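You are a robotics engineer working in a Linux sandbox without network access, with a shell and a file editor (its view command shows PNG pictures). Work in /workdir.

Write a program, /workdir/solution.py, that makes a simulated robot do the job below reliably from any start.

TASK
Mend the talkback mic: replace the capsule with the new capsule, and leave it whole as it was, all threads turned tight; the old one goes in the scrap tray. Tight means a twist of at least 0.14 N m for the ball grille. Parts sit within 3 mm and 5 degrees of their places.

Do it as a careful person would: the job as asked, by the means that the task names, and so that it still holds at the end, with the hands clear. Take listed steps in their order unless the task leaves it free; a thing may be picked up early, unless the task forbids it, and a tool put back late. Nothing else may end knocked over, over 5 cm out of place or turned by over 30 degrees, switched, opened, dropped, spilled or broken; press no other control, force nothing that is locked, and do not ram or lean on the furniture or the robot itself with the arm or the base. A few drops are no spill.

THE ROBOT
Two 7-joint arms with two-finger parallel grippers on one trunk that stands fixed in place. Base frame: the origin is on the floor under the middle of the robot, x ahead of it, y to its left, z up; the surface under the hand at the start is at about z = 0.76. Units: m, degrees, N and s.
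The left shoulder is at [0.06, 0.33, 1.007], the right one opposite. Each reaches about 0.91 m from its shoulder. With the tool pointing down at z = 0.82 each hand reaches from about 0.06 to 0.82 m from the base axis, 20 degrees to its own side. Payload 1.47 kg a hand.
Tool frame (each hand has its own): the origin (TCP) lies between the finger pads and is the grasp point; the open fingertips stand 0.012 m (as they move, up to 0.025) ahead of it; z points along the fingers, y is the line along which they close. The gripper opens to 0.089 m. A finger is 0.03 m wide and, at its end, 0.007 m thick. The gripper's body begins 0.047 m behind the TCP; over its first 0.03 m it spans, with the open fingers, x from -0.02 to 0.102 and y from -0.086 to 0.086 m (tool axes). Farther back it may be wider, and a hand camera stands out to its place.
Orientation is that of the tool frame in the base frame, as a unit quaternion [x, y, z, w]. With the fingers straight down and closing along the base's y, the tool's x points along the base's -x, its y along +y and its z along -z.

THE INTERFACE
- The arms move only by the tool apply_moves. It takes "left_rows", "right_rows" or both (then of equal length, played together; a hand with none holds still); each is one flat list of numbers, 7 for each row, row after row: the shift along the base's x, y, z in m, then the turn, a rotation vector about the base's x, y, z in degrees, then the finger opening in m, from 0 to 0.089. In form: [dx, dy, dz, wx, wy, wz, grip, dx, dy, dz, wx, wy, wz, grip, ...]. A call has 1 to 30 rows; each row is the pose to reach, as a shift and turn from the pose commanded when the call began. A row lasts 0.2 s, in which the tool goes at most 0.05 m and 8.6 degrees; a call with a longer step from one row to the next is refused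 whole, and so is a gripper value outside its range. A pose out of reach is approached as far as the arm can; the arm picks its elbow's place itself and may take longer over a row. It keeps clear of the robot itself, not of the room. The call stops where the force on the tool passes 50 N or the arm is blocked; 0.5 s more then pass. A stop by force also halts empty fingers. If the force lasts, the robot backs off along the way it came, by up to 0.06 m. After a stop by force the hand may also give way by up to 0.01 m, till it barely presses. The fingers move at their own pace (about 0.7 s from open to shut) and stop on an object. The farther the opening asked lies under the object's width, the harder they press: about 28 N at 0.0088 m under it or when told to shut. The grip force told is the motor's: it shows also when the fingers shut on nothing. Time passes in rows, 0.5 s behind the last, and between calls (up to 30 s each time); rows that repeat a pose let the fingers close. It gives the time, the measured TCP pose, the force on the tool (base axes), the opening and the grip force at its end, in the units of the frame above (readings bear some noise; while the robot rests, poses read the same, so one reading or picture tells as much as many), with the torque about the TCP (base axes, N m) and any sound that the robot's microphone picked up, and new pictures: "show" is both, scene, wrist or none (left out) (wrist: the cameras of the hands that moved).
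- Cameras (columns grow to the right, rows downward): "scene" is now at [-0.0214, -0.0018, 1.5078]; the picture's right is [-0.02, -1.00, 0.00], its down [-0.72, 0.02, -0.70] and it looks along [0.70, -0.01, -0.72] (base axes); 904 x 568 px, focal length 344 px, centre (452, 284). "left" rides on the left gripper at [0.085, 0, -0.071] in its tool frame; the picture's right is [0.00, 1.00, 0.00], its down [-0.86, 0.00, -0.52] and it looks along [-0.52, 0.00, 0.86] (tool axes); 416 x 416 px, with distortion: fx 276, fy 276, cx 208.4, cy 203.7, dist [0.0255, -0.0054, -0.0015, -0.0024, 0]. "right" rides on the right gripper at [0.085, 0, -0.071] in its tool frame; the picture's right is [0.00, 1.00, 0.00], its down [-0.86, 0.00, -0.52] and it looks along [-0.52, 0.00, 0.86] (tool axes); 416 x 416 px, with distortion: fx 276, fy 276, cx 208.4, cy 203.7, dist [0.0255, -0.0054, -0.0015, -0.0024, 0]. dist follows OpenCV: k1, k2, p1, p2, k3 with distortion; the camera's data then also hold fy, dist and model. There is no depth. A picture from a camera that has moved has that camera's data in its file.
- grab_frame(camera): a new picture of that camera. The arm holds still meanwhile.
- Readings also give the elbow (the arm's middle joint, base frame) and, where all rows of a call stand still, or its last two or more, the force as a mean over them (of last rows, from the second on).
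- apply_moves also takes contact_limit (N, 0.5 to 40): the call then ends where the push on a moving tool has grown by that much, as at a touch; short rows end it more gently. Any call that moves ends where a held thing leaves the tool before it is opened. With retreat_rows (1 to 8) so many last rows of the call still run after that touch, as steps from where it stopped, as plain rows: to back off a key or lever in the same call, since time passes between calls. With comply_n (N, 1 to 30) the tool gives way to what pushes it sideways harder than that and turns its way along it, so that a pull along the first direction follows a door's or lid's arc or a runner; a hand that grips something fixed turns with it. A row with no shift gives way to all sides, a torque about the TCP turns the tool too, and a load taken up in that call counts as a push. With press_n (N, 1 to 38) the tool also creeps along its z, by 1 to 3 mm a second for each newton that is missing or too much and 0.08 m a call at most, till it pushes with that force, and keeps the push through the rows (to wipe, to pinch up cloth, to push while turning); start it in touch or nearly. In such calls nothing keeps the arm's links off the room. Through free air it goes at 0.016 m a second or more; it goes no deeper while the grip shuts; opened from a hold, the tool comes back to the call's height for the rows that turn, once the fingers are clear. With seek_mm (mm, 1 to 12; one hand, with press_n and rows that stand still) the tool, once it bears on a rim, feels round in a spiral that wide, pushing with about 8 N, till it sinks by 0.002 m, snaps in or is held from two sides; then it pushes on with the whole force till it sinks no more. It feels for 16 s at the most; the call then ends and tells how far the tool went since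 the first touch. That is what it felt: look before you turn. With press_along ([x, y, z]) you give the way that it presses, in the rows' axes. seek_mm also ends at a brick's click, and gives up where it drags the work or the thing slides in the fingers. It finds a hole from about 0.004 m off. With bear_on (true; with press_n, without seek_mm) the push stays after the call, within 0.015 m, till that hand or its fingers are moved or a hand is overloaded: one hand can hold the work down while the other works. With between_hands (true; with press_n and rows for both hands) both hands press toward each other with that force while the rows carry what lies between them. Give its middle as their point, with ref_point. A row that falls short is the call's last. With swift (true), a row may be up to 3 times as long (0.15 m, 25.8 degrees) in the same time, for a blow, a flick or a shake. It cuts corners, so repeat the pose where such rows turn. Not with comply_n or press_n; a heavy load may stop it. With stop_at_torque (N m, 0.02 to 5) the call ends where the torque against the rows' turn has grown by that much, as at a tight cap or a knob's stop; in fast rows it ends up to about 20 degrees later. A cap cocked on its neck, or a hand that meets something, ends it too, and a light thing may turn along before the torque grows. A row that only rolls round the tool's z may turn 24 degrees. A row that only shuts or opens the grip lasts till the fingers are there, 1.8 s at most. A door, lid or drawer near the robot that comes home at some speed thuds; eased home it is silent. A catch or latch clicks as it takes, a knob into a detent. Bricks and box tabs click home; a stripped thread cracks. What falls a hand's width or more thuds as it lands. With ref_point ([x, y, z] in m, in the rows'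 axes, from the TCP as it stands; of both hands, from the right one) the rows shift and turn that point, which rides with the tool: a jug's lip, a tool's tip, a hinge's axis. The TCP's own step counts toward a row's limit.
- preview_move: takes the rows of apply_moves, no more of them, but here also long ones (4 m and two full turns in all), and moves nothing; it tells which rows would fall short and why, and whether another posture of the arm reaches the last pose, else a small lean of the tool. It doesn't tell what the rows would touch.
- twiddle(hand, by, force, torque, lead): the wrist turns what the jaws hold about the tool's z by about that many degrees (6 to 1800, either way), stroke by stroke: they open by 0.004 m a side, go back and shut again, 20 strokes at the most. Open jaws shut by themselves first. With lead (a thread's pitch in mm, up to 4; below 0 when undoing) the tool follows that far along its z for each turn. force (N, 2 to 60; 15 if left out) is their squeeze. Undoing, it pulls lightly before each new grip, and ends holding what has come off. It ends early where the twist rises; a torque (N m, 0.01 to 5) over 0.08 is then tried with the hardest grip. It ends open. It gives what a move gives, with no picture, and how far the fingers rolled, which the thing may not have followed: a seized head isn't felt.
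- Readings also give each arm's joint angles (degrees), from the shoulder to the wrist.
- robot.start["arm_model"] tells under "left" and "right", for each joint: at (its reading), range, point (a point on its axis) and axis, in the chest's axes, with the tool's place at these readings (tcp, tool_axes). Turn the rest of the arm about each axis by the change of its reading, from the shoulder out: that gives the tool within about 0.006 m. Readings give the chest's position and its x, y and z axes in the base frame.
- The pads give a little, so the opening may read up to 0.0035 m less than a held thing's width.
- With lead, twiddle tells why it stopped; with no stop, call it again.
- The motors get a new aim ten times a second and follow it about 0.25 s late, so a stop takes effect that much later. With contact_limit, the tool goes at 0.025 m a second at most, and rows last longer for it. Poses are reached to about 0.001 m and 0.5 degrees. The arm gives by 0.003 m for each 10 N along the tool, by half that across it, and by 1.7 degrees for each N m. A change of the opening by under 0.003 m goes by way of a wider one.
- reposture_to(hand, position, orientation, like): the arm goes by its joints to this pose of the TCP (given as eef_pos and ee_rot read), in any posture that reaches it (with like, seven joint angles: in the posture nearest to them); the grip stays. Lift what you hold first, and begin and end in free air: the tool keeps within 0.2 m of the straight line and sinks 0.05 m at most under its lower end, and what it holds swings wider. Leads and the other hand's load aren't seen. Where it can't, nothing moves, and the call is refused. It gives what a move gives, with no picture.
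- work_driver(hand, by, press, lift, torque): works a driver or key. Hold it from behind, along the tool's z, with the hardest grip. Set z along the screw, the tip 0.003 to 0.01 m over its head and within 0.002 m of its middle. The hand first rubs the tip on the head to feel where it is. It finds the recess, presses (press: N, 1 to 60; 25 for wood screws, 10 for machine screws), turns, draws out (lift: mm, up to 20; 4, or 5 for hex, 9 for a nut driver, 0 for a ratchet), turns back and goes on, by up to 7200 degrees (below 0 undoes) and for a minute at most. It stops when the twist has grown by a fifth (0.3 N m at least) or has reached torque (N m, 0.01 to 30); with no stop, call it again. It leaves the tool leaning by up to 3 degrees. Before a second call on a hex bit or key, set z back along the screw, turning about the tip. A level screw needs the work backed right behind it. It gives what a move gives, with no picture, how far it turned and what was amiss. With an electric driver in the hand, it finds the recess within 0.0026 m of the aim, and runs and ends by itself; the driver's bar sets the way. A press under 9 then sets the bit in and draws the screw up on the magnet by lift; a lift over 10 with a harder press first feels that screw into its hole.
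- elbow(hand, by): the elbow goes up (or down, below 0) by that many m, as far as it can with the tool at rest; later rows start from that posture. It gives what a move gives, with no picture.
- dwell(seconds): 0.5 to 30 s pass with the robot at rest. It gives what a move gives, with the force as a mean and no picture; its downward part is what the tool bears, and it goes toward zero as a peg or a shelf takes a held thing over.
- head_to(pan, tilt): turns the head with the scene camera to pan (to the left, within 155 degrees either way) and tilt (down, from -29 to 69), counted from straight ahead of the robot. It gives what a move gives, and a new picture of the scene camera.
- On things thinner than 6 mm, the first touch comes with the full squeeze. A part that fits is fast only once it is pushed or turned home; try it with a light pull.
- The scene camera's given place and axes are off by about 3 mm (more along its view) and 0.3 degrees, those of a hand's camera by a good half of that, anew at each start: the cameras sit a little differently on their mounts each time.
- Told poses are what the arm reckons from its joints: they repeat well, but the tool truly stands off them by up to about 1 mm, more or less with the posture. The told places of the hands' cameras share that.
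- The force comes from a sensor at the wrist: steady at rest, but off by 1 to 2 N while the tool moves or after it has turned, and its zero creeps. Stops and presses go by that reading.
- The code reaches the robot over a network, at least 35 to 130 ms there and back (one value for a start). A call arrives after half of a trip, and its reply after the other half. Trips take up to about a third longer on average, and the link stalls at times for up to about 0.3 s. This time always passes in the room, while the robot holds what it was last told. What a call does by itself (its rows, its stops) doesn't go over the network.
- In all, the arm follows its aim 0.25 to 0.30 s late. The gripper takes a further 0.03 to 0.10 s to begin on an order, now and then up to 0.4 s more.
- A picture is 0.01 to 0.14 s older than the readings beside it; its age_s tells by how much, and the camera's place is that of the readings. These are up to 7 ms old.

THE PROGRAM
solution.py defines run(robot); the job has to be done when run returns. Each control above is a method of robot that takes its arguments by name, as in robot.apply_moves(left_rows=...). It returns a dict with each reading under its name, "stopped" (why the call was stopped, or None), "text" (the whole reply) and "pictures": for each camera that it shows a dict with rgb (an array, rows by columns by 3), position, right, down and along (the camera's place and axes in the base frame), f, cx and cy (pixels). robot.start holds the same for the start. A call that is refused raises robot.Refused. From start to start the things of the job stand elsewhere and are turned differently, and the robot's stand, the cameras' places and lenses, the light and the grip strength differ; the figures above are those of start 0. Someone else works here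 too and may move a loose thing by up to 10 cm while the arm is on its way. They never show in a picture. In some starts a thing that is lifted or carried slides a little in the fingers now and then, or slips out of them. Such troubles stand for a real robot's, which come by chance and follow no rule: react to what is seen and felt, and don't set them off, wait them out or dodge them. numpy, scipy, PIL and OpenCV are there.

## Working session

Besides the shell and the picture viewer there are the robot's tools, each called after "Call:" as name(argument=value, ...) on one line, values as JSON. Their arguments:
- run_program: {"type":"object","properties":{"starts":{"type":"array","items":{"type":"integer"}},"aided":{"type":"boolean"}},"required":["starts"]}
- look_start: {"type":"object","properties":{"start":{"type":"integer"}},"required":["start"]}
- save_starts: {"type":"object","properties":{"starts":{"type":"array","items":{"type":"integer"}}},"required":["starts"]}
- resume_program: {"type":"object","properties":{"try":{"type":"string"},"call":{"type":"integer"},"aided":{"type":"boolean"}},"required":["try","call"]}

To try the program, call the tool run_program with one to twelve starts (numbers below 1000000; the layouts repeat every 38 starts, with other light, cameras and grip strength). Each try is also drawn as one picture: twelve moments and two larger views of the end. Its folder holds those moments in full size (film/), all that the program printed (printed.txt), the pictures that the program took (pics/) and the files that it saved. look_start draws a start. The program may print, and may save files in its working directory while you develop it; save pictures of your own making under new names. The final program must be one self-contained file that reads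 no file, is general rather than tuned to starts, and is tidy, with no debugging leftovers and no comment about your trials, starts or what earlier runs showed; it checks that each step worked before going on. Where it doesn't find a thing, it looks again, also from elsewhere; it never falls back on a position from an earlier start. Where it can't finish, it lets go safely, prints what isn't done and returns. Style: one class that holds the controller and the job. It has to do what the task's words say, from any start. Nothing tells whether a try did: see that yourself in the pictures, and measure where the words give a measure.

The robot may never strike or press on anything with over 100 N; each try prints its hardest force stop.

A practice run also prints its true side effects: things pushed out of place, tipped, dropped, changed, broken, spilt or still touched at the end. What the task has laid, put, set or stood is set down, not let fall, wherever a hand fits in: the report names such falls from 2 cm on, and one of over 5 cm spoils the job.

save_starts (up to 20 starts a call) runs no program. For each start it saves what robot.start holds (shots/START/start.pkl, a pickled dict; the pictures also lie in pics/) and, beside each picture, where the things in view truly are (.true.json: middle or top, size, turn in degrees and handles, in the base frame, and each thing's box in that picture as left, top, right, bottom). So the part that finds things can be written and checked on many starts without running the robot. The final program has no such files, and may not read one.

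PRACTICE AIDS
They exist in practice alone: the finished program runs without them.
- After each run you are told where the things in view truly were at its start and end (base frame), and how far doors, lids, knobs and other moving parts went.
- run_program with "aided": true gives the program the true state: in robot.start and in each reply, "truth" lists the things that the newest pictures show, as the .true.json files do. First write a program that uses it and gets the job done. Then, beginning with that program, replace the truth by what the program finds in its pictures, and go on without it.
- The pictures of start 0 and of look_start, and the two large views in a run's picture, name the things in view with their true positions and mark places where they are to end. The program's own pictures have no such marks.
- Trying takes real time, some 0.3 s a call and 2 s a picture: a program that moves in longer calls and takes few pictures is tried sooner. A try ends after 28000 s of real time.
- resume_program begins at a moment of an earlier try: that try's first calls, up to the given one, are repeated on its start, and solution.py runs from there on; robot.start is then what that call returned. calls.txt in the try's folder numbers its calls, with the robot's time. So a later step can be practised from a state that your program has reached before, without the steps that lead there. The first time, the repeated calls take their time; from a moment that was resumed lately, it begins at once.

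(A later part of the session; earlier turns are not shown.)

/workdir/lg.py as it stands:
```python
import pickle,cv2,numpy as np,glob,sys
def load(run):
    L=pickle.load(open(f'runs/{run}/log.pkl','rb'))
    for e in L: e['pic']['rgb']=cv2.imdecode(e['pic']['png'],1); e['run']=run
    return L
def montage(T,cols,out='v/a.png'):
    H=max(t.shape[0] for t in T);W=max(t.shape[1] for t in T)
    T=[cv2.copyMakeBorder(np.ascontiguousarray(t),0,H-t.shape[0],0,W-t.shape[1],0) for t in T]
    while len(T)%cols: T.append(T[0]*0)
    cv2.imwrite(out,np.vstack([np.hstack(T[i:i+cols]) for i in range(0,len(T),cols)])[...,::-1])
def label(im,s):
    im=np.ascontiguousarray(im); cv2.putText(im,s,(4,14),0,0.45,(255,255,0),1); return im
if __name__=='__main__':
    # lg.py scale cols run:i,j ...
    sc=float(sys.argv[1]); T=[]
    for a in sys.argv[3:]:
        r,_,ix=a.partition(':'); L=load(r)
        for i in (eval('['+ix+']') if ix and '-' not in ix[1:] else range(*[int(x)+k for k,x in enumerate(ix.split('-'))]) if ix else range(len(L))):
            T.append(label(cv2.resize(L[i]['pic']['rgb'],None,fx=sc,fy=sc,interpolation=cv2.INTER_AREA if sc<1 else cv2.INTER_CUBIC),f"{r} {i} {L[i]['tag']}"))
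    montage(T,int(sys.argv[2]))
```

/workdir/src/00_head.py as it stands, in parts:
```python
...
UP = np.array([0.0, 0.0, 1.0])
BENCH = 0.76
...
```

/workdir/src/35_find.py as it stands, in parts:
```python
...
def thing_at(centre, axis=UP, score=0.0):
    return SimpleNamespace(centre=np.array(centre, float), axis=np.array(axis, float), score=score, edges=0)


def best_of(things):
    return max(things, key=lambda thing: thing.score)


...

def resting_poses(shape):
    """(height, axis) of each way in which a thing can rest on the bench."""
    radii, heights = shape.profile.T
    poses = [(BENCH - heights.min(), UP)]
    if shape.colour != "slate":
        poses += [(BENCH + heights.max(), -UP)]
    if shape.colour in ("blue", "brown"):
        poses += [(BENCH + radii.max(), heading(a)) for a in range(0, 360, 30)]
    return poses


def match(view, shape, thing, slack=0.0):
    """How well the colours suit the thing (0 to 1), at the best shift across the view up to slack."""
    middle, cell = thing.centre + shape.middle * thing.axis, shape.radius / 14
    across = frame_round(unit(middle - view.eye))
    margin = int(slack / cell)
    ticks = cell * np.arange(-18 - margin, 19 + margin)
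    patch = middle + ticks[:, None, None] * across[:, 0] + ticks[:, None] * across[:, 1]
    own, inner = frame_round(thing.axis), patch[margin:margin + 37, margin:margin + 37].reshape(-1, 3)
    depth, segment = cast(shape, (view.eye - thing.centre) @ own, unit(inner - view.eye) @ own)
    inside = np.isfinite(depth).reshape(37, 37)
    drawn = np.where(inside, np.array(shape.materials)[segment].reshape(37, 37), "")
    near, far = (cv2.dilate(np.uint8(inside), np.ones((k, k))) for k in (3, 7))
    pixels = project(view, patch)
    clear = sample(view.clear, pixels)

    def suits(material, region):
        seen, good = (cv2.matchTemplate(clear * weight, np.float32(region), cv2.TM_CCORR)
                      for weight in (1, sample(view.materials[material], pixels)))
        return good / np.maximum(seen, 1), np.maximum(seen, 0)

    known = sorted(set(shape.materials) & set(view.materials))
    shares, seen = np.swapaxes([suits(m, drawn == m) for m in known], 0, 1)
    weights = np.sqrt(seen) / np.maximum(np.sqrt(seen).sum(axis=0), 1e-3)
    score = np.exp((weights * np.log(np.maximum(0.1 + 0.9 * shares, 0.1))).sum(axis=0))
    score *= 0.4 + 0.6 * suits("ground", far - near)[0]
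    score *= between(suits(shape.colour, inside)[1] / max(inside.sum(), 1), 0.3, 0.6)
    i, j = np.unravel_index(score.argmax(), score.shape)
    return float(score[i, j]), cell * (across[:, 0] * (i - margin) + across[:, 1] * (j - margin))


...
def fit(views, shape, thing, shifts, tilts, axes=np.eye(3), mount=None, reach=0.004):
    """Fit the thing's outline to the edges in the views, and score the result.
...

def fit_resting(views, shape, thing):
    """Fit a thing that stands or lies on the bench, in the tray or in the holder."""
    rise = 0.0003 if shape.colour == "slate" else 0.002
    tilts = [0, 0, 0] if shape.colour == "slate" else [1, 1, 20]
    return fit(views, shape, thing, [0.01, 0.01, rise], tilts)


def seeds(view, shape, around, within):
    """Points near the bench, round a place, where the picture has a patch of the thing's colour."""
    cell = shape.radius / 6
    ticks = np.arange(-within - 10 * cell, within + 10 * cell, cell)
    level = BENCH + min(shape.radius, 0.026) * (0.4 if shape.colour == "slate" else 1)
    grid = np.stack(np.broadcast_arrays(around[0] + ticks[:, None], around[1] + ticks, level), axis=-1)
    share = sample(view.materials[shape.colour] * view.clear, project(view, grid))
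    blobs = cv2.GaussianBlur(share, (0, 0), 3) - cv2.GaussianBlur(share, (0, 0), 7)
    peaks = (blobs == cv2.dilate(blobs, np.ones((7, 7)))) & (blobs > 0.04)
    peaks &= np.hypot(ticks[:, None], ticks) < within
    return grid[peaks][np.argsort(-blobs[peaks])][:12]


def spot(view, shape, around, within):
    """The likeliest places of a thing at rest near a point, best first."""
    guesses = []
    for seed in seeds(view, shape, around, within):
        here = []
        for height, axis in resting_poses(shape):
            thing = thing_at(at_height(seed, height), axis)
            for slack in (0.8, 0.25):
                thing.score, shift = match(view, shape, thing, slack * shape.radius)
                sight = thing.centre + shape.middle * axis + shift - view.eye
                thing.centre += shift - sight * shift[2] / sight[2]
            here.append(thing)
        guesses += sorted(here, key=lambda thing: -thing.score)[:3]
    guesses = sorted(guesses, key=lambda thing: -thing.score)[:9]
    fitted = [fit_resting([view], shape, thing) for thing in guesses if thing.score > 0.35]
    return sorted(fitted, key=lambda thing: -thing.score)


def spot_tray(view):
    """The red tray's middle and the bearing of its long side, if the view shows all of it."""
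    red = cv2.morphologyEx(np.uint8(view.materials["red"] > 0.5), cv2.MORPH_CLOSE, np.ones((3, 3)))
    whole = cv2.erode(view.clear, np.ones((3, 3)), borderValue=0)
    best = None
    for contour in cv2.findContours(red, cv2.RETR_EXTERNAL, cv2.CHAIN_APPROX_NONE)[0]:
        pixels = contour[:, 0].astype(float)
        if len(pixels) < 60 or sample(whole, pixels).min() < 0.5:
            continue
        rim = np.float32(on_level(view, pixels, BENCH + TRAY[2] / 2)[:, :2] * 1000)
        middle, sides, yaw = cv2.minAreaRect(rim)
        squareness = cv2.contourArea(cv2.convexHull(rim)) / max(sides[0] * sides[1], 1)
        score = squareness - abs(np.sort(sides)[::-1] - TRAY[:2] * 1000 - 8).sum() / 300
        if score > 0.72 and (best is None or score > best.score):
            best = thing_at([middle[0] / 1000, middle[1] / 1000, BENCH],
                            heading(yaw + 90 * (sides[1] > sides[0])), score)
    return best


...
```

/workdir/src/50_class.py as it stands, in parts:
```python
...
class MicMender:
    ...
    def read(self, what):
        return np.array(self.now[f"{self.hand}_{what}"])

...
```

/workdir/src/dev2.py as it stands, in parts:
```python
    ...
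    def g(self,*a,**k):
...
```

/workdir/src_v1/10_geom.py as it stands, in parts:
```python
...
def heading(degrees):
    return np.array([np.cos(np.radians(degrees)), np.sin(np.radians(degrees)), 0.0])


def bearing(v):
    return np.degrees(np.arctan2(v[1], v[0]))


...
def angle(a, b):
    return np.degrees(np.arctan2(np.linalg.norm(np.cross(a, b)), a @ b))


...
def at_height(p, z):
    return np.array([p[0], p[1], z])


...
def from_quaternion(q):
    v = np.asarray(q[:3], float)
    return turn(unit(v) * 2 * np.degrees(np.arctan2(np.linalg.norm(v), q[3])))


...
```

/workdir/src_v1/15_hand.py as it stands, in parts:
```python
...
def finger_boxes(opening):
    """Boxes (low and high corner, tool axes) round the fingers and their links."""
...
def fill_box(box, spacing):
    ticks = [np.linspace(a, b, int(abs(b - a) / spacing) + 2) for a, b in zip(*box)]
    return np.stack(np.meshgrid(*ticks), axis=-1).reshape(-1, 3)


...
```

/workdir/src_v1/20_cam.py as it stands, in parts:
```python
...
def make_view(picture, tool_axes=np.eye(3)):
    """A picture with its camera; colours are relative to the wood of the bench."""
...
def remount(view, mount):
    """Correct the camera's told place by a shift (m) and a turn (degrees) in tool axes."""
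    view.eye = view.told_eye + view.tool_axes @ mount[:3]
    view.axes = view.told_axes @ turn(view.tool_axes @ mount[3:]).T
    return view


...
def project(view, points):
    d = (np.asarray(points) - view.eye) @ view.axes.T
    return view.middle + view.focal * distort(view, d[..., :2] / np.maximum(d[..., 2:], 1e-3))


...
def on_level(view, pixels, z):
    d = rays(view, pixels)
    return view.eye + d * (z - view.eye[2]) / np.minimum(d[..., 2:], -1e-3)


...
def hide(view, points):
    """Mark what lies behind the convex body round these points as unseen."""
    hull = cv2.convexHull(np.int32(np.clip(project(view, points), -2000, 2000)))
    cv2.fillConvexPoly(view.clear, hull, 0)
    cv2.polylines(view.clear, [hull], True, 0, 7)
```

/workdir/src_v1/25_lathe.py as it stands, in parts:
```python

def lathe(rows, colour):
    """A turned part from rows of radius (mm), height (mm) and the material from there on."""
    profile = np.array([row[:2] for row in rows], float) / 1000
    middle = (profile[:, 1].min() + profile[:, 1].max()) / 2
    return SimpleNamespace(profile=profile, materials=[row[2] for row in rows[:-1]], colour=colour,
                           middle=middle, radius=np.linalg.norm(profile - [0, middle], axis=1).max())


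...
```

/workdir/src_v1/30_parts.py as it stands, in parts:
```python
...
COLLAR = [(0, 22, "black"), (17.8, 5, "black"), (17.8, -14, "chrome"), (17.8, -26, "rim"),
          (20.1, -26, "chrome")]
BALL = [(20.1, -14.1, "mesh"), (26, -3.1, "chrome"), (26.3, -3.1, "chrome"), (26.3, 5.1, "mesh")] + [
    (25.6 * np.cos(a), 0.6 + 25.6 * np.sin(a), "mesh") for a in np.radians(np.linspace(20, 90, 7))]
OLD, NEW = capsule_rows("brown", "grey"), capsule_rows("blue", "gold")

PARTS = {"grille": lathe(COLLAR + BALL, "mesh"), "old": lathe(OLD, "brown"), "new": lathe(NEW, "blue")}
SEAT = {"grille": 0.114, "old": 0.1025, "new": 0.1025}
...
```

```bash
cd /workdir && cat > lv.sh <<'EOF'
#!/bin/bash
# lv.sh run from to : compact log
sed -n "${2:-1},${3:-10000}p" /workdir/runs/$1/log.txt | sed -e "s/apply_moves {'right_rows': \([0-9]*\)/R\1/; s/apply_moves {'left_rows': \([0-9]*\)/L\1/; s/talkback microphone/mic/; s/ball grille/gr/; s/new capsule:/new:/; s/ g=[0-9.]* J=/ J=/; s/stopped in row \([0-9]*\) (right hand): the force on the tool changed.*/touch \1/; s/, /,/g; s/  */ /g" | cut -c1-${4:-210}
EOF
chmod +x lv.sh; grep -n "MISHAP\|>> take\|>> pull\|>> fit\|>> put_gr\|>> screw" runs/018_start8/log.txt runs/018_start15/log.txt | cut -c1-150;  ./lv.sh 018_start8 20 62
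```

```text
runs/018_start8/log.txt:21:   >> take_grille_off
runs/018_start8/log.txt:50:   !! MISHAP the ball grille slipped out of the fingers in put_down
runs/018_start8/log.txt:60:   >> pull_old_capsule
runs/018_start8/log.txt:91:   >> fit_new_capsule
runs/018_start8/log.txt:136:   >> put_grille_on
runs/018_start8/log.txt:186:   !! MISHAP the ball grille isn't in sight in locate
runs/018_start8/log.txt:194:   >> put_grille_on
runs/018_start8/log.txt:248:   !! MISHAP the ball grille isn't in sight in locate
runs/018_start8/log.txt:256:   >> put_grille_on
runs/018_start8/log.txt:314:   !! MISHAP the ball grille isn't in sight in locate
runs/018_start8/log.txt:322:   >> put_grille_on
runs/018_start8/log.txt:374:   !! MISHAP the ball grille isn't in sight in locate
runs/018_start8/log.txt:382:   >> put_grille_on
runs/018_start8/log.txt:436:   !! MISHAP the ball grille isn't in sight in locate
runs/018_start15/log.txt:22:   >> take_grille_off
runs/018_start15/log.txt:58:   >> pull_old_capsule
runs/018_start15/log.txt:88:   >> fit_new_capsule
runs/018_start15/log.txt:133:   >> put_grille_on
runs/018_start15/log.txt:160:   !! MISHAP the mic has moved in check_mic
runs/018_start15/log.txt:175:   >> put_grille_on
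runs/018_start15/log.txt:186:   !! MISHAP the ball grille has moved in look_again
runs/018_start15/log.txt:196:   >> put_grille_on
runs/018_start15/log.txt:240:   >> screw_grille_tight
 mic True c=[ 0.6356 -0.18 0.7604] a=[0. 0. 1.] s=0.88 e=0.95 grille c=[ 0.6358 -0.18 0.8748] a=[-0.036 0.008 0.999] s=0.75 e=0.94
 >> take_grille_off
 >> reach_round_top
#14 R2} t=45.4 p=[0.6353,-0.1804,0.9441] F=[0.1,1.9,1.2] T=[-0.25,0.06,0.0] w=0.076 J=[8,26,8,87,-4,68,2] 
#15 pic 6 right check_mic new:[0.571,-0.319,0.775]/138.0/0 gr:[0.635,-0.18,0.874]/-90.0/0 mic:[0.635,-0.18,0.808]/-90.0/0
 check_mic c=[ 0.636 -0.1799 0.7607] a=[0. 0. 1.] s=0.90 e=0.95
#16 R3} t=46.7 p=[0.6365,-0.18,0.9185] F=[0.2,2.1,1.6] T=[-0.29,0.06,-0.01] w=0.076 J=[8,27,8,90,-4,64,3] 
#17 R9,'contact_limit': 5} t=49.1 p=[0.6362,-0.1799,0.8793] F=[-0.2,0.2,0.1] T=[-0.03,-0.03,0.0] w=0.076 J=[8,29,8,93,-4,58,3] 
#18 pic 7 right check_mic new:[0.571,-0.319,0.775]/138.0/0 gr:[0.635,-0.18,0.874]/-90.0/0 mic:[0.635,-0.18,0.808]/-90.0/0
 check_mic c=[ 0.6357 -0.18 0.7607] a=[0. 0. 1.] s=0.71 e=0.92
#19 R2} t=50.3 p=[0.6363,-0.1798,0.8796] F=[0.3,0.2,0.4] T=[-0.02,0.05,0.0] w=0.076 J=[8,29,8,93,-4,58,3] 
#20 R4} t=52.0 p=[0.6349,-0.1798,0.8797] F=[-0.61,-0.09,0.32] T=[0.07,0.02,0.0] w=0.0505 J=[8,29,8,93,-4,58,3] 
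#21 R2} t=53.0 p=[0.6349,-0.1798,0.8797] F=[-2.9,-0.9,4.8] T=[0.01,0.04,0.01] w=0.0505 J=[8,29,8,93,-4,58,3] 
#22 R3} t=54.2 p=[0.635,-0.1798,0.8797] F=[-2.63,-0.9,4.69] T=[-0.04,0.07,-0.24] w=0.0505 J=[8,29,9,93,-5,58,-3] 
#23 R3} t=55.4 p=[0.635,-0.1799,0.8797] F=[-2.74,-0.59,4.61] T=[-0.04,0.08,-0.17] w=0.0505 J=[7,29,10,93,-6,58,-10] 
#24 R3} t=56.5 p=[0.6351,-0.1799,0.8797] F=[-3.84,-1.25,5.92] T=[-0.03,-0.11,-0.1] w=0.0505 J=[6,29,11,93,-6,58,-17] 
#25 R3} t=57.7 p=[0.6351,-0.18,0.8797] F=[-3.7,-1.23,6.0] T=[-0.02,0.11,-0.02] w=0.0505 J=[5,29,12,93,-7,59,-23] 
#26 R3} t=58.9 p=[0.6352,-0.18,0.8797] F=[-4.39,-1.45,5.66] T=[0.01,-0.12,-0.02] w=0.0505 J=[4,29,13,93,-8,59,-30] 
#27 R3} t=60.1 p=[0.6352,-0.1801,0.8797] F=[-3.58,-1.44,5.6] T=[0.04,0.09,0.01] w=0.0505 J=[3,29,15,93,-8,59,-37] 
#28 R4} t=62.1 p=[0.6352,-0.1801,0.8797] F=[-0.14,-0.22,-0.18] T=[-0.02,-0.01,0.01] w=0.0716 J=[3,29,15,93,-8,59,-37] 
#29 R2} t=63.1 p=[0.6354,-0.1801,0.8755] F=[-0.3,-0.3,-0.1] T=[0.04,-0.06,0.01] w=0.0716 J=[3,30,15,93,-9,58,-37] 
#30 twiddle {'hand': 'right','by': -720,'force': 20,'torque': 0.08,'lead': -1.0} t=131.8 p=[0.6349,-0.1793,0.8772] F=[-0.07,-0.17,-0.1] T=[0.03,-0.02,0.0] w=0.0745 J=[4,29,13,93,-7,59,-38] ['fingers rolled: -72
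#31 twiddle {'hand': 'right','by': -720,'force': 20,'torque': 0.08,'lead': -1.0} t=154.0 p=[0.6345,-0.1796,0.8831] F=[0.0,-1.9,-2.7] T=[0.25,-0.07,0.01] w=0.0505 J=[-14,33,37,92,-23,62,-168] ['fingers rolled: -
#32 R7} t=155.9 p=[0.6351,-0.1789,0.9278] F=[0.0,-2.4,-3.0] T=[0.32,-0.06,0.01] w=0.0505 J=[-14,31,38,88,-21,68,-170] 
#33 pic 8 right look_at_held new:[0.571,-0.319,0.775]/138.0/0 gr:[0.634,-0.179,0.927]/-88.0/0 capsule:[0.634,-0.18,0.863]/-89.0/0 mic:[0.634,-0.18,0.808]/-89.0/0
 held c=[0. 0. 0.005] a=[-0. -0. -1.] s=0.00 e=0.00 room c=[ 0.6351 -0.179 0.9228] a=[-0.004 0.016 1. ] s=0.00 e=0.00
 >> put_down
#34 R29} t=162.8 p=[0.4747,-0.1503,0.8498] F=[-0.1,-0.1,-0.1] T=[0.02,-0.03,0.0] w=0.0476 J=[-1,7,24,130,-4,44,3] 
#35 R2} t=163.9 p=[0.4755,-0.1508,0.8267] F=[-0.4,0.2,-0.1] T=[-0.03,-0.08,0.0] w=0.0 J=[0,10,24,131,-7,40,5] ['stopped in row 2 (right hand): the held thing left the tool; the commanded pose is now the measure
#36 dwell {'seconds': 0.6} t=165.1 p=[0.4755,-0.1507,0.8267] F=[-0.18,0.21,-0.18] T=[-0.04,-0.05,0.0] w=0.0 J=[0,10,24,131,-7,40,5] 
 !! MISHAP the gr slipped out of the fingers in put_down
 >> clear_hands
#37 R4} t=166.9 p=[0.4754,-0.1506,0.8267] F=[-0.17,0.22,-0.19] T=[-0.07,-0.05,0.0] w=0.0415 J=[0,10,24,131,-7,40,5] 
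#38 R4} t=168.2 p=[0.4751,-0.1502,0.8818] F=[-0.2,0.1,-0.5] T=[0.0,-0.05,0.0] w=0.0415 J=[-1,3,25,128,-2,48,2] 
#39 R14} t=171.7 p=[0.2998,-0.42,1.0794] F=[-0.1,0.6,-0.2] T=[-0.08,-0.04,0.0] w=0.0415 J=[-18,-43,-2,134,-1,89,-4] 
 >> next_step
 >> inspect_mic
#40 R16} t=175.7 p=[0.6213,-0.1839,0.9457] F=[0.1,-0.1,-0.2] T=[0.01,0.01,0.0] w=0.0415 J=[0,23,18,91,-8,67,5] 
#41 pic 9 right inspect_mic new:[0.571,-0.319,0.775]/138.0/0 gr:[0.588,-0.124,0.786]/150.0/147 capsule:[0.634,-0.18,0.863]/-89.0/0 mic:[0.634,-0.18,0.808]/-89.0/0
 mic True c=[ 0.6356 -0.1795 0.7608] a=[0. 0. 1.] s=0.80 e=0.94 old c=[ 0.6351 -0.1797 0.8628] a=[0.017 0.009 1. ] s=0.71 e=0.99
 >> pull_old_capsule
 >> find_tray
#42 R9} t=178.9 p=[0.6212,0.0396,0.9301] F=[-0.4,0.3,-0.3] T=[-0.04,-0.09,0.01] w=0.0415 J=[21,46,23,58,-17,78,7] 
```

```bash
cd /workdir && ./lv.sh 018_start8 136 160 170; python lg.py 0.8 4 018_start8:8,9,24,25,26,27,28,29; ./lv.sh 018_start15 148 200 190
```

```text
 >> put_grille_on
 >> locate:grille
#89 R8} t=242.9 p=[0.4613,-0.1568,0.8604] F=[0.3,0.2,-0.2] T=[-0.03,0.04,0.0] w=0.0415 J=[0,3,24,133,-1,44,1] 
#90 pic 24 right locate:grille new:[0.634,-0.18,0.863]/153.0/0 gr:[0.587,-0.124,0.786]/150.0/147 mic:[0.634,-0.18,0.808]/-89.0/0
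#91 R5} t=244.8 p=[0.4617,-0.1562,0.9757] F=[0.2,0.0,-0.2] T=[0.0,0.05,0.0] w=0.0415 J=[0,-7,23,122,3,64,-2] 
#92 pic 25 right locate:grille new:[0.634,-0.18,0.863]/153.0/0 gr:[0.587,-0.124,0.786]/150.0/147 mic:[0.634,-0.18,0.808]/-89.0/0
#93 R7} t=247.0 p=[0.3035,-0.1594,0.9741] F=[0.2,-0.1,-0.5] T=[0.02,0.03,0.01] w=0.0415 J=[9,-38,22,146,14,70,-13] 
#94 pic 26 right locate:grille new:[0.634,-0.18,0.863]/153.0/0 gr:[0.587,-0.124,0.786]/150.0/147 mic:[0.634,-0.18,0.808]/-89.0/0
#95 R8} t=249.7 p=[0.4111,-0.3045,0.9751] F=[-0.4,-0.3,-0.4] T=[0.04,-0.06,0.0] w=0.0415 J=[-9,-24,12,138,5,65,-4] 
#96 pic 27 right locate:grille new:[0.634,-0.18,0.863]/153.0/0 gr:[0.587,-0.124,0.786]/150.0/147 mic:[0.634,-0.18,0.808]/-89.0/0
#97 R8} t=252.2 p=[0.5905,-0.2463,0.9745] F=[-0.2,0.0,0.1] T=[0.0,-0.03,0.0] w=0.0415 J=[-6,13,16,100,-4,67,3] 
#98 pic 28 right locate:grille new:[0.634,-0.18,0.863]/153.0/0 gr:[0.587,-0.124,0.786]/150.0/147 mic:[0.634,-0.18,0.808]/-89.0/0
#99 R7} t=254.4 p=[0.5641,-0.1302,0.8666] F=[0.1,-0.3,-0.2] T=[0.05,0.02,0.0] w=0.0415 J=[3,21,21,108,-9,52,6] 
#100 pic 29 right locate:grille new:[0.634,-0.18,0.863]/153.0/0 gr:[0.587,-0.124,0.786]/150.0/147 mic:[0.634,-0.18,0.808]/-89.0/0
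#101 R6} t=256.6 p=[0.5912,-0.0635,0.9751] F=[0.2,0.0,-0.1] T=[0.0,0.03,0.01] w=0.0415 J=[9,26,22,84,-10,72,7] 
#102 pic 30 right locate:grille new:[0.634,-0.18,0.863]/153.0/0 gr:[0.587,-0.124,0.786]/150.0/147 capsule:[0.624,0.038,0.779]/-71.0/0 mic:[0.634,-0.18,0.808]/-89.0/0
#103 R8} t=259.2 p=[0.4151,-0.0083,0.9744] F=[0.1,-0.5,-0.2] T=[0.07,0.02,0.01] w=0.0415 J=[12,2,30,114,-1,65,0] 
#104 pic 31 right locate:grille new:[0.634,-0.18,0.863]/153.0/0 gr:[0.587,-0.124,0.786]/150.0/147 mic:[0.634,-0.18,0.808]/-89.0/0
#105 R12} t=262.3 p=[0.1296,-0.1646,0.9745] F=[0.1,-0.2,-0.2] T=[0.02,0.01,0.01] w=0.0415 J=[35,-71,21,160,20,90,-25] 
#106 pic 32 right locate:grille new:[0.634,-0.18,0.863]/153.0/0 gr:[0.587,-0.124,0.786]/150.0/147
#107 R12} t=265.9 p=[0.1852,-0.3485,0.9761] F=[0.5,0.1,-0.1] T=[-0.01,0.08,0.01] w=0.0415 J=[-4,-81,-2,164,-2,97,3] 
#108 pic 33 right locate:grille new:[0.634,-0.18,0.863]/153.0/0 gr:[0.587,-0.124,0.786]/150.0/147
#109 R8} t=268.6 p=[0.3578,-0.4682,0.9749] F=[0.4,-0.4,0.0] T=[0.06,0.06,0.01] w=0.0415 J=[-10,-29,-13,142,-7,66,6] 
#110 pic 34 right locate:grille new:[0.634,-0.18,0.863]/153.0/0 gr:[0.587,-0.124,0.786]/150.0/147 mic:[0.634,-0.18,0.808]/-89.0/0
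#111 R8} t=271.2 p=[0.5656,-0.4699,0.9746] F=[0.5,0.0,-0.4] T=[0.0,0.07,0.01] w=0.0415 J=[-5,10,-11,103,2,67,-2] 
#97 R2} t=261.2 p=[0.5236,-0.0662,0.7903] F=[-0.1,0.0,-0.3] T=[0.0,-0.01,-0.01] w=0.0735 J=[22,26,8,113,-6,41,4] 
#98 R4} t=263.0 p=[0.5235,-0.0661,0.7903] F=[-0.17,-0.16,-0.14] T=[-0.01,-0.02,-0.01] w=0.052 J=[22,26,8,113,-6,41,4] 
#99 R5} t=264.6 p=[0.5236,-0.066,0.8206] F=[-0.3,-0.1,-0.6] T=[0.01,-0.04,-0.01] w=0.0512 J=[22,23,9,112,-5,45,3] 
 >> inspect_mic
#100 R8} t=266.8 p=[0.6718,-0.0369,0.9441] F=[-0.1,-0.1,-0.7] T=[0.0,-0.02,-0.01] w=0.0512 J=[22,48,7,51,-5,81,2] 
#101 pic 28 right inspect_mic new:[0.685,-0.031,0.863]/-107.0/0 gr:[0.671,-0.037,0.92]/-81.0/0 mic:[0.685,-0.031,0.808]/-89.0/0
 mic True c=[ 0.6854 -0.0305 0.7599] a=[0. 0. 1.] s=0.82 e=0.88 new c=[ 0.6852 -0.0308 0.8615] a=[0.022 0.005 1. ] s=0.50 e=0.74
#102 pic 29 right look_at_held new:[0.685,-0.031,0.863]/-107.0/0 gr:[0.671,-0.037,0.92]/-80.0/0 mic:[0.685,-0.031,0.808]/-89.0/0
 held c=[0.0002 0. 0.0048] a=[-0.005 0. -1. ] s=0.00 e=0.00 room c=[ 0.672 -0.0368 0.9393] a=[-0.006 -0.005 1. ] s=0.00 e=0.00
#103 R2} t=268.9 p=[0.6848,-0.0305,0.9292] F=[-0.1,0.0,-0.6] T=[0.0,0.0,-0.01] w=0.0512 J=[23,56,6,39,-5,86,2] 
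 >> line_up
#104 pic 30 right check_mic new:[0.685,-0.031,0.863]/-107.0/0 gr:[0.684,-0.031,0.905]/-80.0/1 mic:[0.685,-0.031,0.808]/-89.0/0
 !! MISHAP the mic has moved in check_mic
 >> clear_hands
#105 R6} t=270.7 p=[0.6832,-0.031,0.9601] F=[0.0,-0.1,-0.3] T=[0.0,0.0,-0.01] w=0.0512 J=[25,62,5,23,-5,96,1] 
 >> put_down
#106 R8} t=273.2 p=[0.5249,-0.0603,0.8264] F=[-0.2,0.1,-0.5] T=[-0.02,-0.02,0.0] w=0.0508 J=[24,23,7,111,-4,46,3] 
#107 R13,'contact_limit': 4} t=275.0 p=[0.5254,-0.0604,0.8106] F=[-0.1,-0.2,0.3] T=[0.01,0.02,0.0] w=0.0508 J=[24,25,6,112,-4,44,3] ['touch 6
#108 dwell {'seconds': 0.6} t=276.2 p=[0.5254,-0.0603,0.8106] F=[0.05,-0.37,0.22] T=[0.01,0.04,0.0] w=0.0508 J=[24,25,6,112,-4,44,3] 
#109 R4} t=277.8 p=[0.5255,-0.0603,0.8106] F=[0.14,-0.18,-0.03] T=[-0.02,0.02,0.0] w=0.0673 J=[24,25,6,112,-4,44,3] 
#110 R4} t=279.2 p=[0.5243,-0.0601,0.8656] F=[0.0,-0.1,-0.4] T=[0.01,-0.01,-0.01] w=0.0673 J=[24,19,7,110,-3,51,2] 
#111 R18} t=283.4 p=[0.3002,-0.4203,1.0803] F=[0.3,-0.3,0.1] T=[0.05,0.05,0.0] w=0.0673 J=[-1,-45,-12,134,-8,90,6] 
 >> next_step
 >> inspect_mic
#112 R20} t=288.1 p=[0.6718,-0.0371,0.9444] F=[0.2,0.0,-0.6] T=[0.0,0.04,-0.01] w=0.0673 J=[22,48,7,50,-5,82,2] 
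#113 pic 31 right inspect_mic new:[0.685,-0.031,0.863]/-107.0/0 gr:[0.525,-0.06,0.786]/-76.0/0 mic:[0.685,-0.031,0.808]/-89.0/0
 mic True c=[ 0.6854 -0.0306 0.76 ] a=[0. 0. 1.] s=0.90 e=0.94 new c=[ 0.6855 -0.0307 0.8626] a=[0.016 0.003 1. ] s=0.74 e=0.97
 >> put_grille_on
 >> locate:grille
#114 R7} t=290.6 p=[0.5132,-0.0673,0.8863] F=[0.1,-0.2,0.1] T=[0.04,0.0,0.0] w=0.0673 J=[21,15,10,112,-3,53,2] 
#115 pic 32 right locate:grille new:[0.685,-0.031,0.863]/-107.0/0 gr:[0.525,-0.06,0.786]/-76.0/0 mic:[0.685,-0.031,0.808]/-89.0/0
#116 R29} t=297.4 p=[0.4554,-0.0921,0.8795] F=[-1.7,-1.9,0.6] T=[0.14,-0.21,0.11] w=0.0673 J=[27,0,5,162,3,-26,149] 
#117 pic 33 right locate:grille new:[0.685,-0.031,0.863]/-107.0/0 gr:[0.525,-0.06,0.786]/-76.0/0 capsule:[0.654,0.18,0.777]/-52.0/90 mic:[0.685,-0.031,0.808]/-89.0/0
 locate c=[ 0.525 -0.0604 0.786 ] a=[-0.01 0.001 1. ] s=0.81 e=0.90
 >> pick:grille
#118 R29} t=304.5 p=[0.5311,-0.0565,0.8426] F=[0.3,-0.1,-0.5] T=[0.01,0.07,-0.02] w=0.0745 J=[-1,36,38,96,-22,67,24] 
#119 R3} t=305.7 p=[0.5368,-0.0537,0.8385] F=[0.3,-0.4,-0.5] T=[0.05,0.06,-0.03] w=0.0745 J=[1,41,38,88,-23,74,15] 
#120 pic 34 right look_again:grille new:[0.685,-0.031,0.863]/-107.0/0 gr:[0.529,-0.155,0.786]/-80.0/0 mic:[0.685,-0.031,0.808]/-89.0/0
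 !! MISHAP the gr has moved in look_again
 >> clear_hands
#121 R4} t=307.4 p=[0.5368,-0.0538,0.8385] F=[0.32,-0.23,-0.5] T=[0.01,0.05,-0.01] w=0.0887 J=[1,41,38,88,-23,74,15] 
#122 R4} t=308.8 p=[0.5479,-0.0469,0.8926] F=[0.7,-0.1,-0.6] T=[0.01,0.12,-0.02] w=0.0887 J=[3,40,39,80,-22,83,13] 
#123 R18} t=313.1 p=[0.2999,-0.4203,1.0799] F=[-0.3,-0.1,0.0] T=[0.02,-0.04,-0.01] w=0.0887 J=[-32,-44,7,134,5,89,-12] 
 >> next_step
 >> inspect_mic
#124 R20} t=317.8 p=[0.6723,-0.0364,0.9438] F=[0.2,0.1,0.0] T=[0.0,0.02,-0.01] w=0.0887 J=[11,52,34,49,-26,85,10] 
#125 pic 35 right inspect_mic new:[0.685,-0.031,0.863]/-107.0/0 gr:[0.529,-0.155,0.786]/-80.0/0 mic:[0.685,-0.031,0.808]/-89.0/0
 mic True c=[ 0.6856 -0.0301 0.76 ] a=[0. 0. 1.] s=0.90 e=0.95 new c=[ 0.6858 -0.0302 0.8629] a=[0.02 0.003 1. ] s=0.75 e=0.97
 >> put_grille_on
 >> locate:grille
#126 R8} t=320.5 p=[0.5118,-0.0687,0.8668] F=[0.1,-0.2,0.0] T=[0.04,0.02,-0.01] w=0.0887 J=[-11,22,44,113,-19,52,14] 
#127 pic 36 right locate:grille new:[0.685,-0.031,0.863]/-107.0/0 gr:[0.529,-0.155,0.786]/-80.0/0 mic:[0.685,-0.031,0.808]/-89.0/0
#128 R5} t=322.4 p=[0.5148,-0.1608,0.8655] F=[0.0,0.0,-0.2] T=[-0.01,0.01,0.0] w=0.0887 J=[-20,14,42,122,-13,48,9] 
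```

View /workdir/v/a.png

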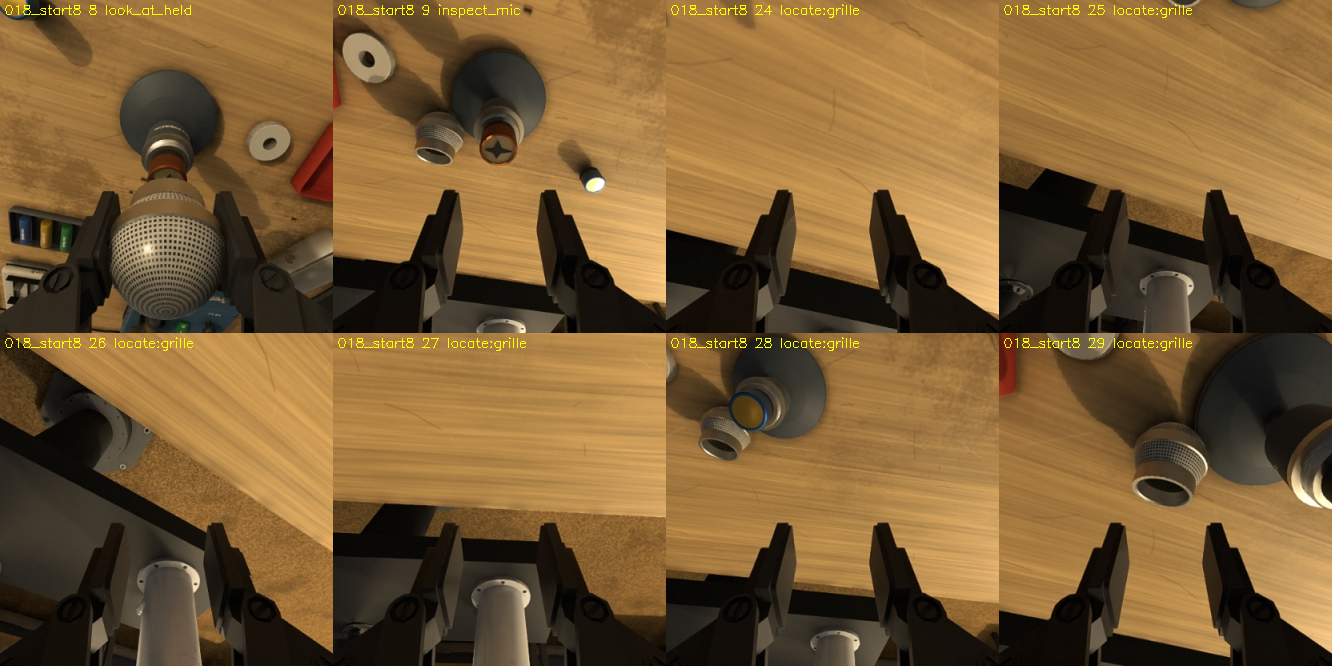

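```bash
cd /workdir && cat lib.py && python - <<'EOF'
def sub(f,a,b):
    s=open(f).read(); assert a in s,(f,a); open(f,'w').write(s.replace(a,b))
s=open('src/35_find.py').read()
a=s.index('def resting_poses'); b=s.index('def match(')
s=s[:a]+'''def resting_poses(shape, tilts):
    """(height, axis) of a thing that rests on the bench at one of these tilts."""
    radii, heights = shape.profile.T
    return [(BENCH + (radii * np.sin(tilt) - heights * np.cos(tilt)).max(),
             np.cos(tilt) * UP + np.sin(tilt) * heading(yaw))
            for tilt in np.radians(tilts) for yaw in np.linspace(0, 360, int(1 + 11.5 * np.sin(tilt)), False)]


'''+s[b:]
a=s.index('def fit_resting'); b=s.index('def seeds(')
s=s[:a]+'''def fit_resting(views, shape, thing):
    """Fit a thing that stands, lies or leans on the bench, in the tray or in the holder."""
    if not shape.leaning:
        return fit(views, shape, thing, [0.01, 0.01, 0.0003], [0, 0, 0])
    if min(abs(angle(thing.axis, UP) - tilt) for tilt in shape.steady) < 5:
        return fit(views, shape, thing, [0.01, 0.01, 0.002], [1, 1, 20])
    thing = fit(views, shape, thing, [0.01, 0.01, 0.003], [12, 12, 20])
    thing.score *= 0.9
    return thing


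'''+s[b:]
a=s.index('def spot('); b=s.index('def spot_tray(')
s=s[:a]+'''def guesses_at(view, shape, seed, tilts):
    """The three resting poses near a point that suit the colours best."""
    guesses = [thing_at(at_height(seed, height), axis) for height, axis in resting_poses(shape, tilts)]
    for slack, kept in ((0.8, 6), (0.25, 3)):
        for thing in guesses:
            thing.score, shift = match(view, shape, thing, slack * shape.radius)
            sight = thing.centre + shape.middle * thing.axis + shift - view.eye
            thing.centre += shift - sight * shift[2] / sight[2]
        guesses = ranked(guesses)[:kept]
    return guesses


def spot(view, shape, around, within):
    """The likeliest poses of a thing at rest near a point, best first."""
    places, found = seeds(view, shape, around, within), []
    for tilts in (shape.steady, shape.leaning):
        guesses = ranked(thing for place in places for thing in guesses_at(view, shape, place, tilts))
        found += [fit_resting([view], shape, thing) for thing in guesses[:9] if thing.score > 0.35]
        if any(thing.score > 0.62 for thing in found):
            break
        places = [thing.centre for thing in guesses[:9:3]]
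    return ranked(found)


def crossing(views, things):
    """The first thing, moved along its line of sight to where the second view sees the second."""
    first, second = (thing.centre - view.eye for view, thing in zip(views, things))
    lengths = np.linalg.lstsq(np.column_stack([first, -second]), views[1].eye - views[0].eye, rcond=None)[0]
    return thing_at(views[0].eye + np.clip(lengths[0], 0.8, 1.05) * first, things[0].axis)


def fit_held(view, shape, before, r):
    """Fit a part that may have slid between the fingers since it was last seen."""
    guesses = [thing_at(before.centre + slide * way, before.axis)
               for way in ([r[:, 2], -UP] if r[2, 2] > -0.95 else [r[:, 2]])
               for slide in np.arange(-0.004, 0.025, 0.004)]
    return best_of(fit([view], shape, guess, [0.0015, 0.0005, 0.003], [0.5, 4, 0.5], r) for guess in guesses)


'''+s[b:]
s=s.replace('''def best_of(things):
    return max(things, key=lambda thing: thing.score)
''','''def ranked(things):
    return sorted(things, key=lambda thing: -thing.score)


def best_of(things):
    return ranked(things)[0]
''')
s=s.replace('level = BENCH + min(shape.radius, 0.026) * (0.4 if shape.colour == "slate" else 1)','level = BENCH + (min(shape.radius, 0.026) if shape.leaning else 0.01)')
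open('src/35_find.py','w').write(s)
sub('src/25_lathe.py','''def lathe(rows, colour):
    """A turned part from rows of radius (mm), height (mm) and the material from there on."""''','''def lathe(rows, colour, steady=(0,), leaning=()):
    """A turned part from rows of radius (mm), height (mm) and the material from there on.

    steady are the tilts at which it rests by itself, leaning those at which it needs a prop.
    """''')
sub('src/25_lathe.py','''colour=colour,
                           middle=middle, radius''','''colour=colour,
                           steady=steady, leaning=leaning, middle=middle,
                           radius''')
sub('src/30_parts.py','''PARTS = {"grille": lathe(COLLAR + BALL, "mesh"), "old": lathe(OLD, "brown"), "new": lathe(NEW, "blue")}''','''PARTS = {"grille": lathe(COLLAR + BALL, "mesh", (0, 180), (30, 60, 90, 120, 150)),
         "old": lathe(OLD, "brown", (0, 90, 180), (30, 60, 120, 150)),
         "new": lathe(NEW, "blue", (0, 90, 180), (30, 60, 120, 150))}''')
EOF
cat > t4.py <<'EOF'
from lib import *
from lg import load
import sys,time,re
N={'grille':'ball grille','old':'capsule','new':'new capsule'}
def mount_of(run):
    import pickle
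    return pickle.load(open(f'runs/{run}/state.pkl','rb'))['mounts']
def vw(e,M):
    h=e['camera']; st=e['state']
    p,r=np.array(st[h+'_eef_pos']),from_quaternion(st[h+'_ee_rot'])
    v=remount(make_view(e['pic'],r),M[h]); v.rgb=e['pic']['rgb']
    for box in finger_boxes(st[h+'_width']): hide(v,p+fill_box(box,1)@r.T)
    return v,(p,r)
def tr(e,name):
    for t in e['truth'] or []:
        if t['name']==N[name] and 'centre' in t: return t
def d(t): return f"c={np.round(t.centre,4)} tilt={angle(t.axis,UP):.0f} b={bearing(t.axis):.0f} s={t.score:.2f} e={t.edges:.2f}"
if __name__=='__main__':
    run,name=sys.argv[1:3]; L=load(run); M=mount_of(run)
    for i in eval(sys.argv[3]):
        e=L[i]; v,pose=vw(e,M); t=tr(e,name); t0=time.time()
        c=on_level(v,v.middle,0.78)
        f=spot(v,PARTS[name],c,0.25)
        print(i,t and (t['centre'],t['tilt']),'|',' | '.join(d(x) for x in f[:2]),f'{time.time()-t0:.1f}s')
EOF
python t4.py 018_start8 grille "[9]+list(range(24,46))"
```

```text
import pickle,lg,glob,time,sys
exec(''.join(open(f).read() for f in sorted(glob.glob('src/[0-4]*.py'))))
np.set_printoptions(precision=4,suppress=True,linewidth=170)
NAME={'grille':'ball grille','old':'capsule','new':'new capsule','mic':'talkback microphone','tray':'scrap tray'}
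def view_of(e,mount=np.zeros(6)):
    c=e.get('camera','right'); st=e['state']
    if c=='scene': return make_view(e['pic'])
    R=from_quaternion(st[c+'_ee_rot']); v=remount(make_view(e['pic'],R),mount)
    for b in finger_boxes(st[c+'_width']): hide(v,st[c+'_eef_pos']+fill_box(b,1)@R.T)
    return v
def truth(L,k):
    for e in L:
        for t in e['truth'] or []:
            if t['name']==NAME[k] and 'centre' in t: return t
    import json
    for t in json.load(open(f"shots/{int(L[0]['run'].split('start')[1])%38}/pics/000_scene.true.json"))['things']:
        if t['name']==NAME[k] and 'centre' in t: return t
def overlay(v,shape,th,size=300,text=''):
    F=frame_round(th.axis); uv=project(v,th.centre+surface(shape,outline(shape,(v.eye-th.centre)@F)[0])@F.T)
    u0=(uv.min(0)+uv.max(0))/2; sc=0.7*size/np.ptp(uv,axis=0).max(); A=np.array([[sc,0,size/2-sc*u0[0]],[0,sc,size/2-sc*u0[1]]])
    im=cv2.warpAffine(np.clip(v.rgb*1.4,0,255).astype(np.uint8),A,(size,size),flags=cv2.INTER_CUBIC)
    for u in uv@A[:,:2].T+A[:,2]: cv2.circle(im,tuple(np.round(u).astype(int)),1,(0,255,0),-1)
    return lg.label(im,text)
def desc(t,ref=None):
    return f"[{(t.centre-ref)*1000 if ref is not None else t.centre} ax{np.round(t.axis,2)} s{t.score:.2f} e{getattr(t,'edges',0):.2f} c{getattr(t,'colours',0):.2f}]"
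9 ([0.588, -0.124, 0.786], 147) | c=[ 0.5887 -0.1245  0.7848] tilt=145 b=-1 s=0.60 e=0.88 | c=[ 0.5887 -0.1244  0.7847] tilt=144 b=-1 s=0.60 e=0.88 1.1s
24 ([0.587, -0.124, 0.786], 147) | c=[ 0.2546 -0.2412  0.7997] tilt=26 b=179 s=0.13 e=0.37 | c=[ 0.251  -0.2173  0.7977] tilt=27 b=180 s=0.10 e=0.28 0.8s
25 ([0.587, -0.124, 0.786], 147) | c=[ 0.1398 -0.3718  0.7861] tilt=1 b=57 s=0.16 e=0.20 | c=[ 0.1551 -0.3635  0.7864] tilt=180 b=46 s=0.13 e=0.18 1.1s
26 ([0.587, -0.124, 0.786], 147) | c=[ 0.2819 -0.1261  0.7852] tilt=97 b=89 s=0.26 e=0.36 | c=[ 0.2821 -0.126   0.7857] tilt=96 b=89 s=0.25 e=0.36 1.5s
27 ([0.587, -0.124, 0.786], 147) | c=[ 0.0855 -0.3779  0.7853] tilt=93 b=-80 s=0.29 e=0.43 | c=[ 0.0807 -0.3787  0.786 ] tilt=93 b=-80 s=0.29 e=0.42 1.4s
28 ([0.587, -0.124, 0.786], 147) | c=[ 0.5888 -0.1247  0.7859] tilt=146 b=-2 s=0.52 e=0.76 | c=[ 0.5888 -0.1248  0.786 ] tilt=146 b=-2 s=0.51 e=0.76 0.7s
29 ([0.587, -0.124, 0.786], 147) | c=[ 0.6248 -0.2273  0.7888] tilt=2 b=59 s=0.30 e=0.60 | c=[ 0.6231 -0.2318  0.7848] tilt=177 b=-78 s=0.25 e=0.64 1.0s
30 ([0.587, -0.124, 0.786], 147) | c=[ 0.5899 -0.1241  0.7857] tilt=145 b=0 s=0.58 e=0.88 | c=[ 0.6478 -0.0368  0.7872] tilt=0 b=115 s=0.32 e=0.58 1.1s
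31 ([0.587, -0.124, 0.786], 147) | c=[ 0.1177 -0.1902  0.786 ] tilt=180 b=-171 s=0.05 e=0.08 | c=[ 0.1132 -0.1972  0.786 ] tilt=0 b=0 s=0.00 e=0.00 0.6s
32 ([0.587, -0.124, 0.786], 147) | c=[ 0.2603 -0.4467  0.7871] tilt=121 b=177 s=0.47 e=0.60 | c=[-0.0614 -0.4781  0.7818] tilt=91 b=-35 s=0.39 e=0.52 1.3s
33 ([0.587, -0.124, 0.786], 147) | c=[ 0.0439 -0.4238  0.7873] tilt=74 b=46 s=0.23 e=0.28 | c=[ 0.0458 -0.4228  0.7888] tilt=73 b=46 s=0.22 e=0.28 1.2s
34 ([0.587, -0.124, 0.786], 147) | c=[ 0.1149 -0.3397  0.7879] tilt=79 b=23 s=0.31 e=0.44 | c=[ 0.1142 -0.3389  0.7874] tilt=73 b=-0 s=0.31 e=0.45 1.0s
35 ([0.587, -0.124, 0.786], 147) |  0.0s
36 ([0.587, -0.124, 0.786], 147) | c=[ 0.6392 -0.2114  0.791 ] tilt=46 b=-32 s=0.38 e=0.60 | c=[ 0.6295 -0.208   0.7801] tilt=67 b=8 s=0.35 e=0.51 1.2s
37 ([0.587, -0.124, 0.786], 147) | c=[ 0.6598 -0.0472  0.7817] tilt=0 b=-158 s=0.35 e=0.58 | c=[ 0.6771 -0.1876  0.7896] tilt=33 b=130 s=0.34 e=0.52 1.4s
38 ([0.587, -0.124, 0.786], 147) | c=[ 0.6537 -0.0339  0.782 ] tilt=1 b=61 s=0.31 e=0.60 | c=[ 0.6783 -0.1725  0.7907] tilt=62 b=-149 s=0.16 e=0.26 0.9s
39 ([0.587, -0.124, 0.786], 147) | c=[ 0.6492 -0.0334  0.7766] tilt=2 b=-113 s=0.24 e=0.44 | c=[ 0.6544 -0.151   0.786 ] tilt=91 b=-92 s=0.22 e=0.35 1.2s
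40 ([0.587, -0.124, 0.786], 147) | c=[ 0.6656 -0.1698  0.7865] tilt=0 b=115 s=0.40 e=0.50 | c=[0.8197 0.0744 0.795 ] tilt=31 b=126 s=0.35 e=0.45 1.2s
41 ([0.587, -0.124, 0.786], 147) | c=[ 0.5803 -0.1249  0.7876] tilt=1 b=152 s=0.37 e=0.51 | c=[ 0.6583 -0.0508  0.7899] tilt=2 b=-174 s=0.34 e=0.50 0.8s
42 ([0.587, -0.124, 0.786], 147) | c=[ 0.6219 -0.2273  0.7881] tilt=177 b=-161 s=0.36 e=0.62 | c=[ 0.6182 -0.2383  0.781 ] tilt=127 b=-105 s=0.34 e=0.59 1.1s
43 ([0.587, -0.124, 0.786], 147) | c=[ 0.5882 -0.1237  0.7875] tilt=147 b=0 s=0.73 e=0.92 | c=[ 0.5813 -0.121   0.7855] tilt=1 b=-29 s=0.47 e=0.73 0.8s
44 ([0.587, -0.124, 0.786], 147) | c=[ 0.6554 -0.0373  0.7907] tilt=115 b=-77 s=0.29 e=0.51 | c=[ 0.5798 -0.1262  0.7848] tilt=178 b=-86 s=0.28 e=0.37 0.7s
45 ([0.587, -0.124, 0.786], 147) | c=[0.2999 0.3271 0.7898] tilt=115 b=-163 s=0.19 e=0.34 | c=[0.3022 0.3262 0.7908] tilt=146 b=-175 s=0.18 e=0.34 0.3s
```

```bash
cd /workdir && cat > t5.py <<'EOF'
from t4 import *
from lg import montage
run='018_start8'; L=load(run); M=mount_of(run); T=[]
for i in (29,41,44):
    e=L[i]; v,pose=vw(e,M); c=np.array([0.588,-0.124,0.786]); sh=PARTS['grille']
    S=seeds(v,sh,c,0.25)
    im=v.rgb.copy()
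    for s in S: cv2.circle(im,tuple(np.int32(project(v,s))),3,(0,255,0),-1)
    T+=[im,np.uint8(255*np.dstack([v.materials['mesh'],v.materials['slate'],v.materials['black']])*v.clear[...,None])]
    for s in S[:6]: print(i,s,[ (round(g.score,2),round(angle(g.axis,UP))) for g in guesses_at(v,sh,s,sh.steady)+guesses_at(v,sh,s,sh.leaning)])
    t=thing_at(c+[0.001,0,0],[np.sin(np.radians(147)),0,np.cos(np.radians(147))]); print(match(v,sh,t,0.003), d(fit_resting([v],sh,t)))
montage(T,4)
EOF
python t5.py
```

```text
29 [ 0.607  -0.1599  0.786 ] [(0.53, 180), (0.53, 0), (0.68, 120), (0.65, 120), (0.65, 120)]
29 [ 0.6674 -0.1763  0.786 ] [(0.45, 180), (0.33, 0), (0.52, 120), (0.48, 120), (0.47, 150)]
29 [ 0.6125 -0.2203  0.786 ] [(0.54, 0), (0.42, 180), (0.68, 90), (0.64, 60), (0.64, 90)]
29 [ 0.6345 -0.0556  0.786 ] [(0.3, 0), (0.24, 180), (0.65, 120), (0.51, 90), (0.48, 60)]
(0.7455728054046631, array([-0.0022,  0.0001,  0.0008])) c=[ 0.5886 -0.1237  0.7867] tilt=146 b=-0 s=0.64 e=0.92
41 [ 0.6619 -0.1928  0.786 ] [(0.64, 180), (0.63, 0), (0.75, 90), (0.73, 90), (0.71, 120)]
41 [ 0.651  -0.0556  0.786 ] [(0.7, 0), (0.38, 180), (0.81, 90), (0.81, 120), (0.79, 150)]
41 [ 0.5906 -0.1214  0.786 ] [(0.78, 180), (0.74, 0), (0.83, 120), (0.81, 120), (0.8, 150)]
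(0.7213659882545471, array([-0.0019, -0.0002,  0.0014])) c=[ 0.5883 -0.1239  0.7844] tilt=145 b=-1 s=0.46 e=0.76
44 [ 0.5851 -0.1324  0.786 ] [(0.75, 0), (0.74, 180), (0.81, 150), (0.8, 60), (0.79, 120)]
44 [ 0.651  -0.0446  0.786 ] [(0.51, 0), (0.33, 180), (0.67, 120), (0.65, 90), (0.65, 90)]
(0.6686342358589172, array([-0.0018, -0.0015,  0.0024])) c=[ 0.5892 -0.1237  0.7861] tilt=144 b=1 s=0.43 e=0.76
```

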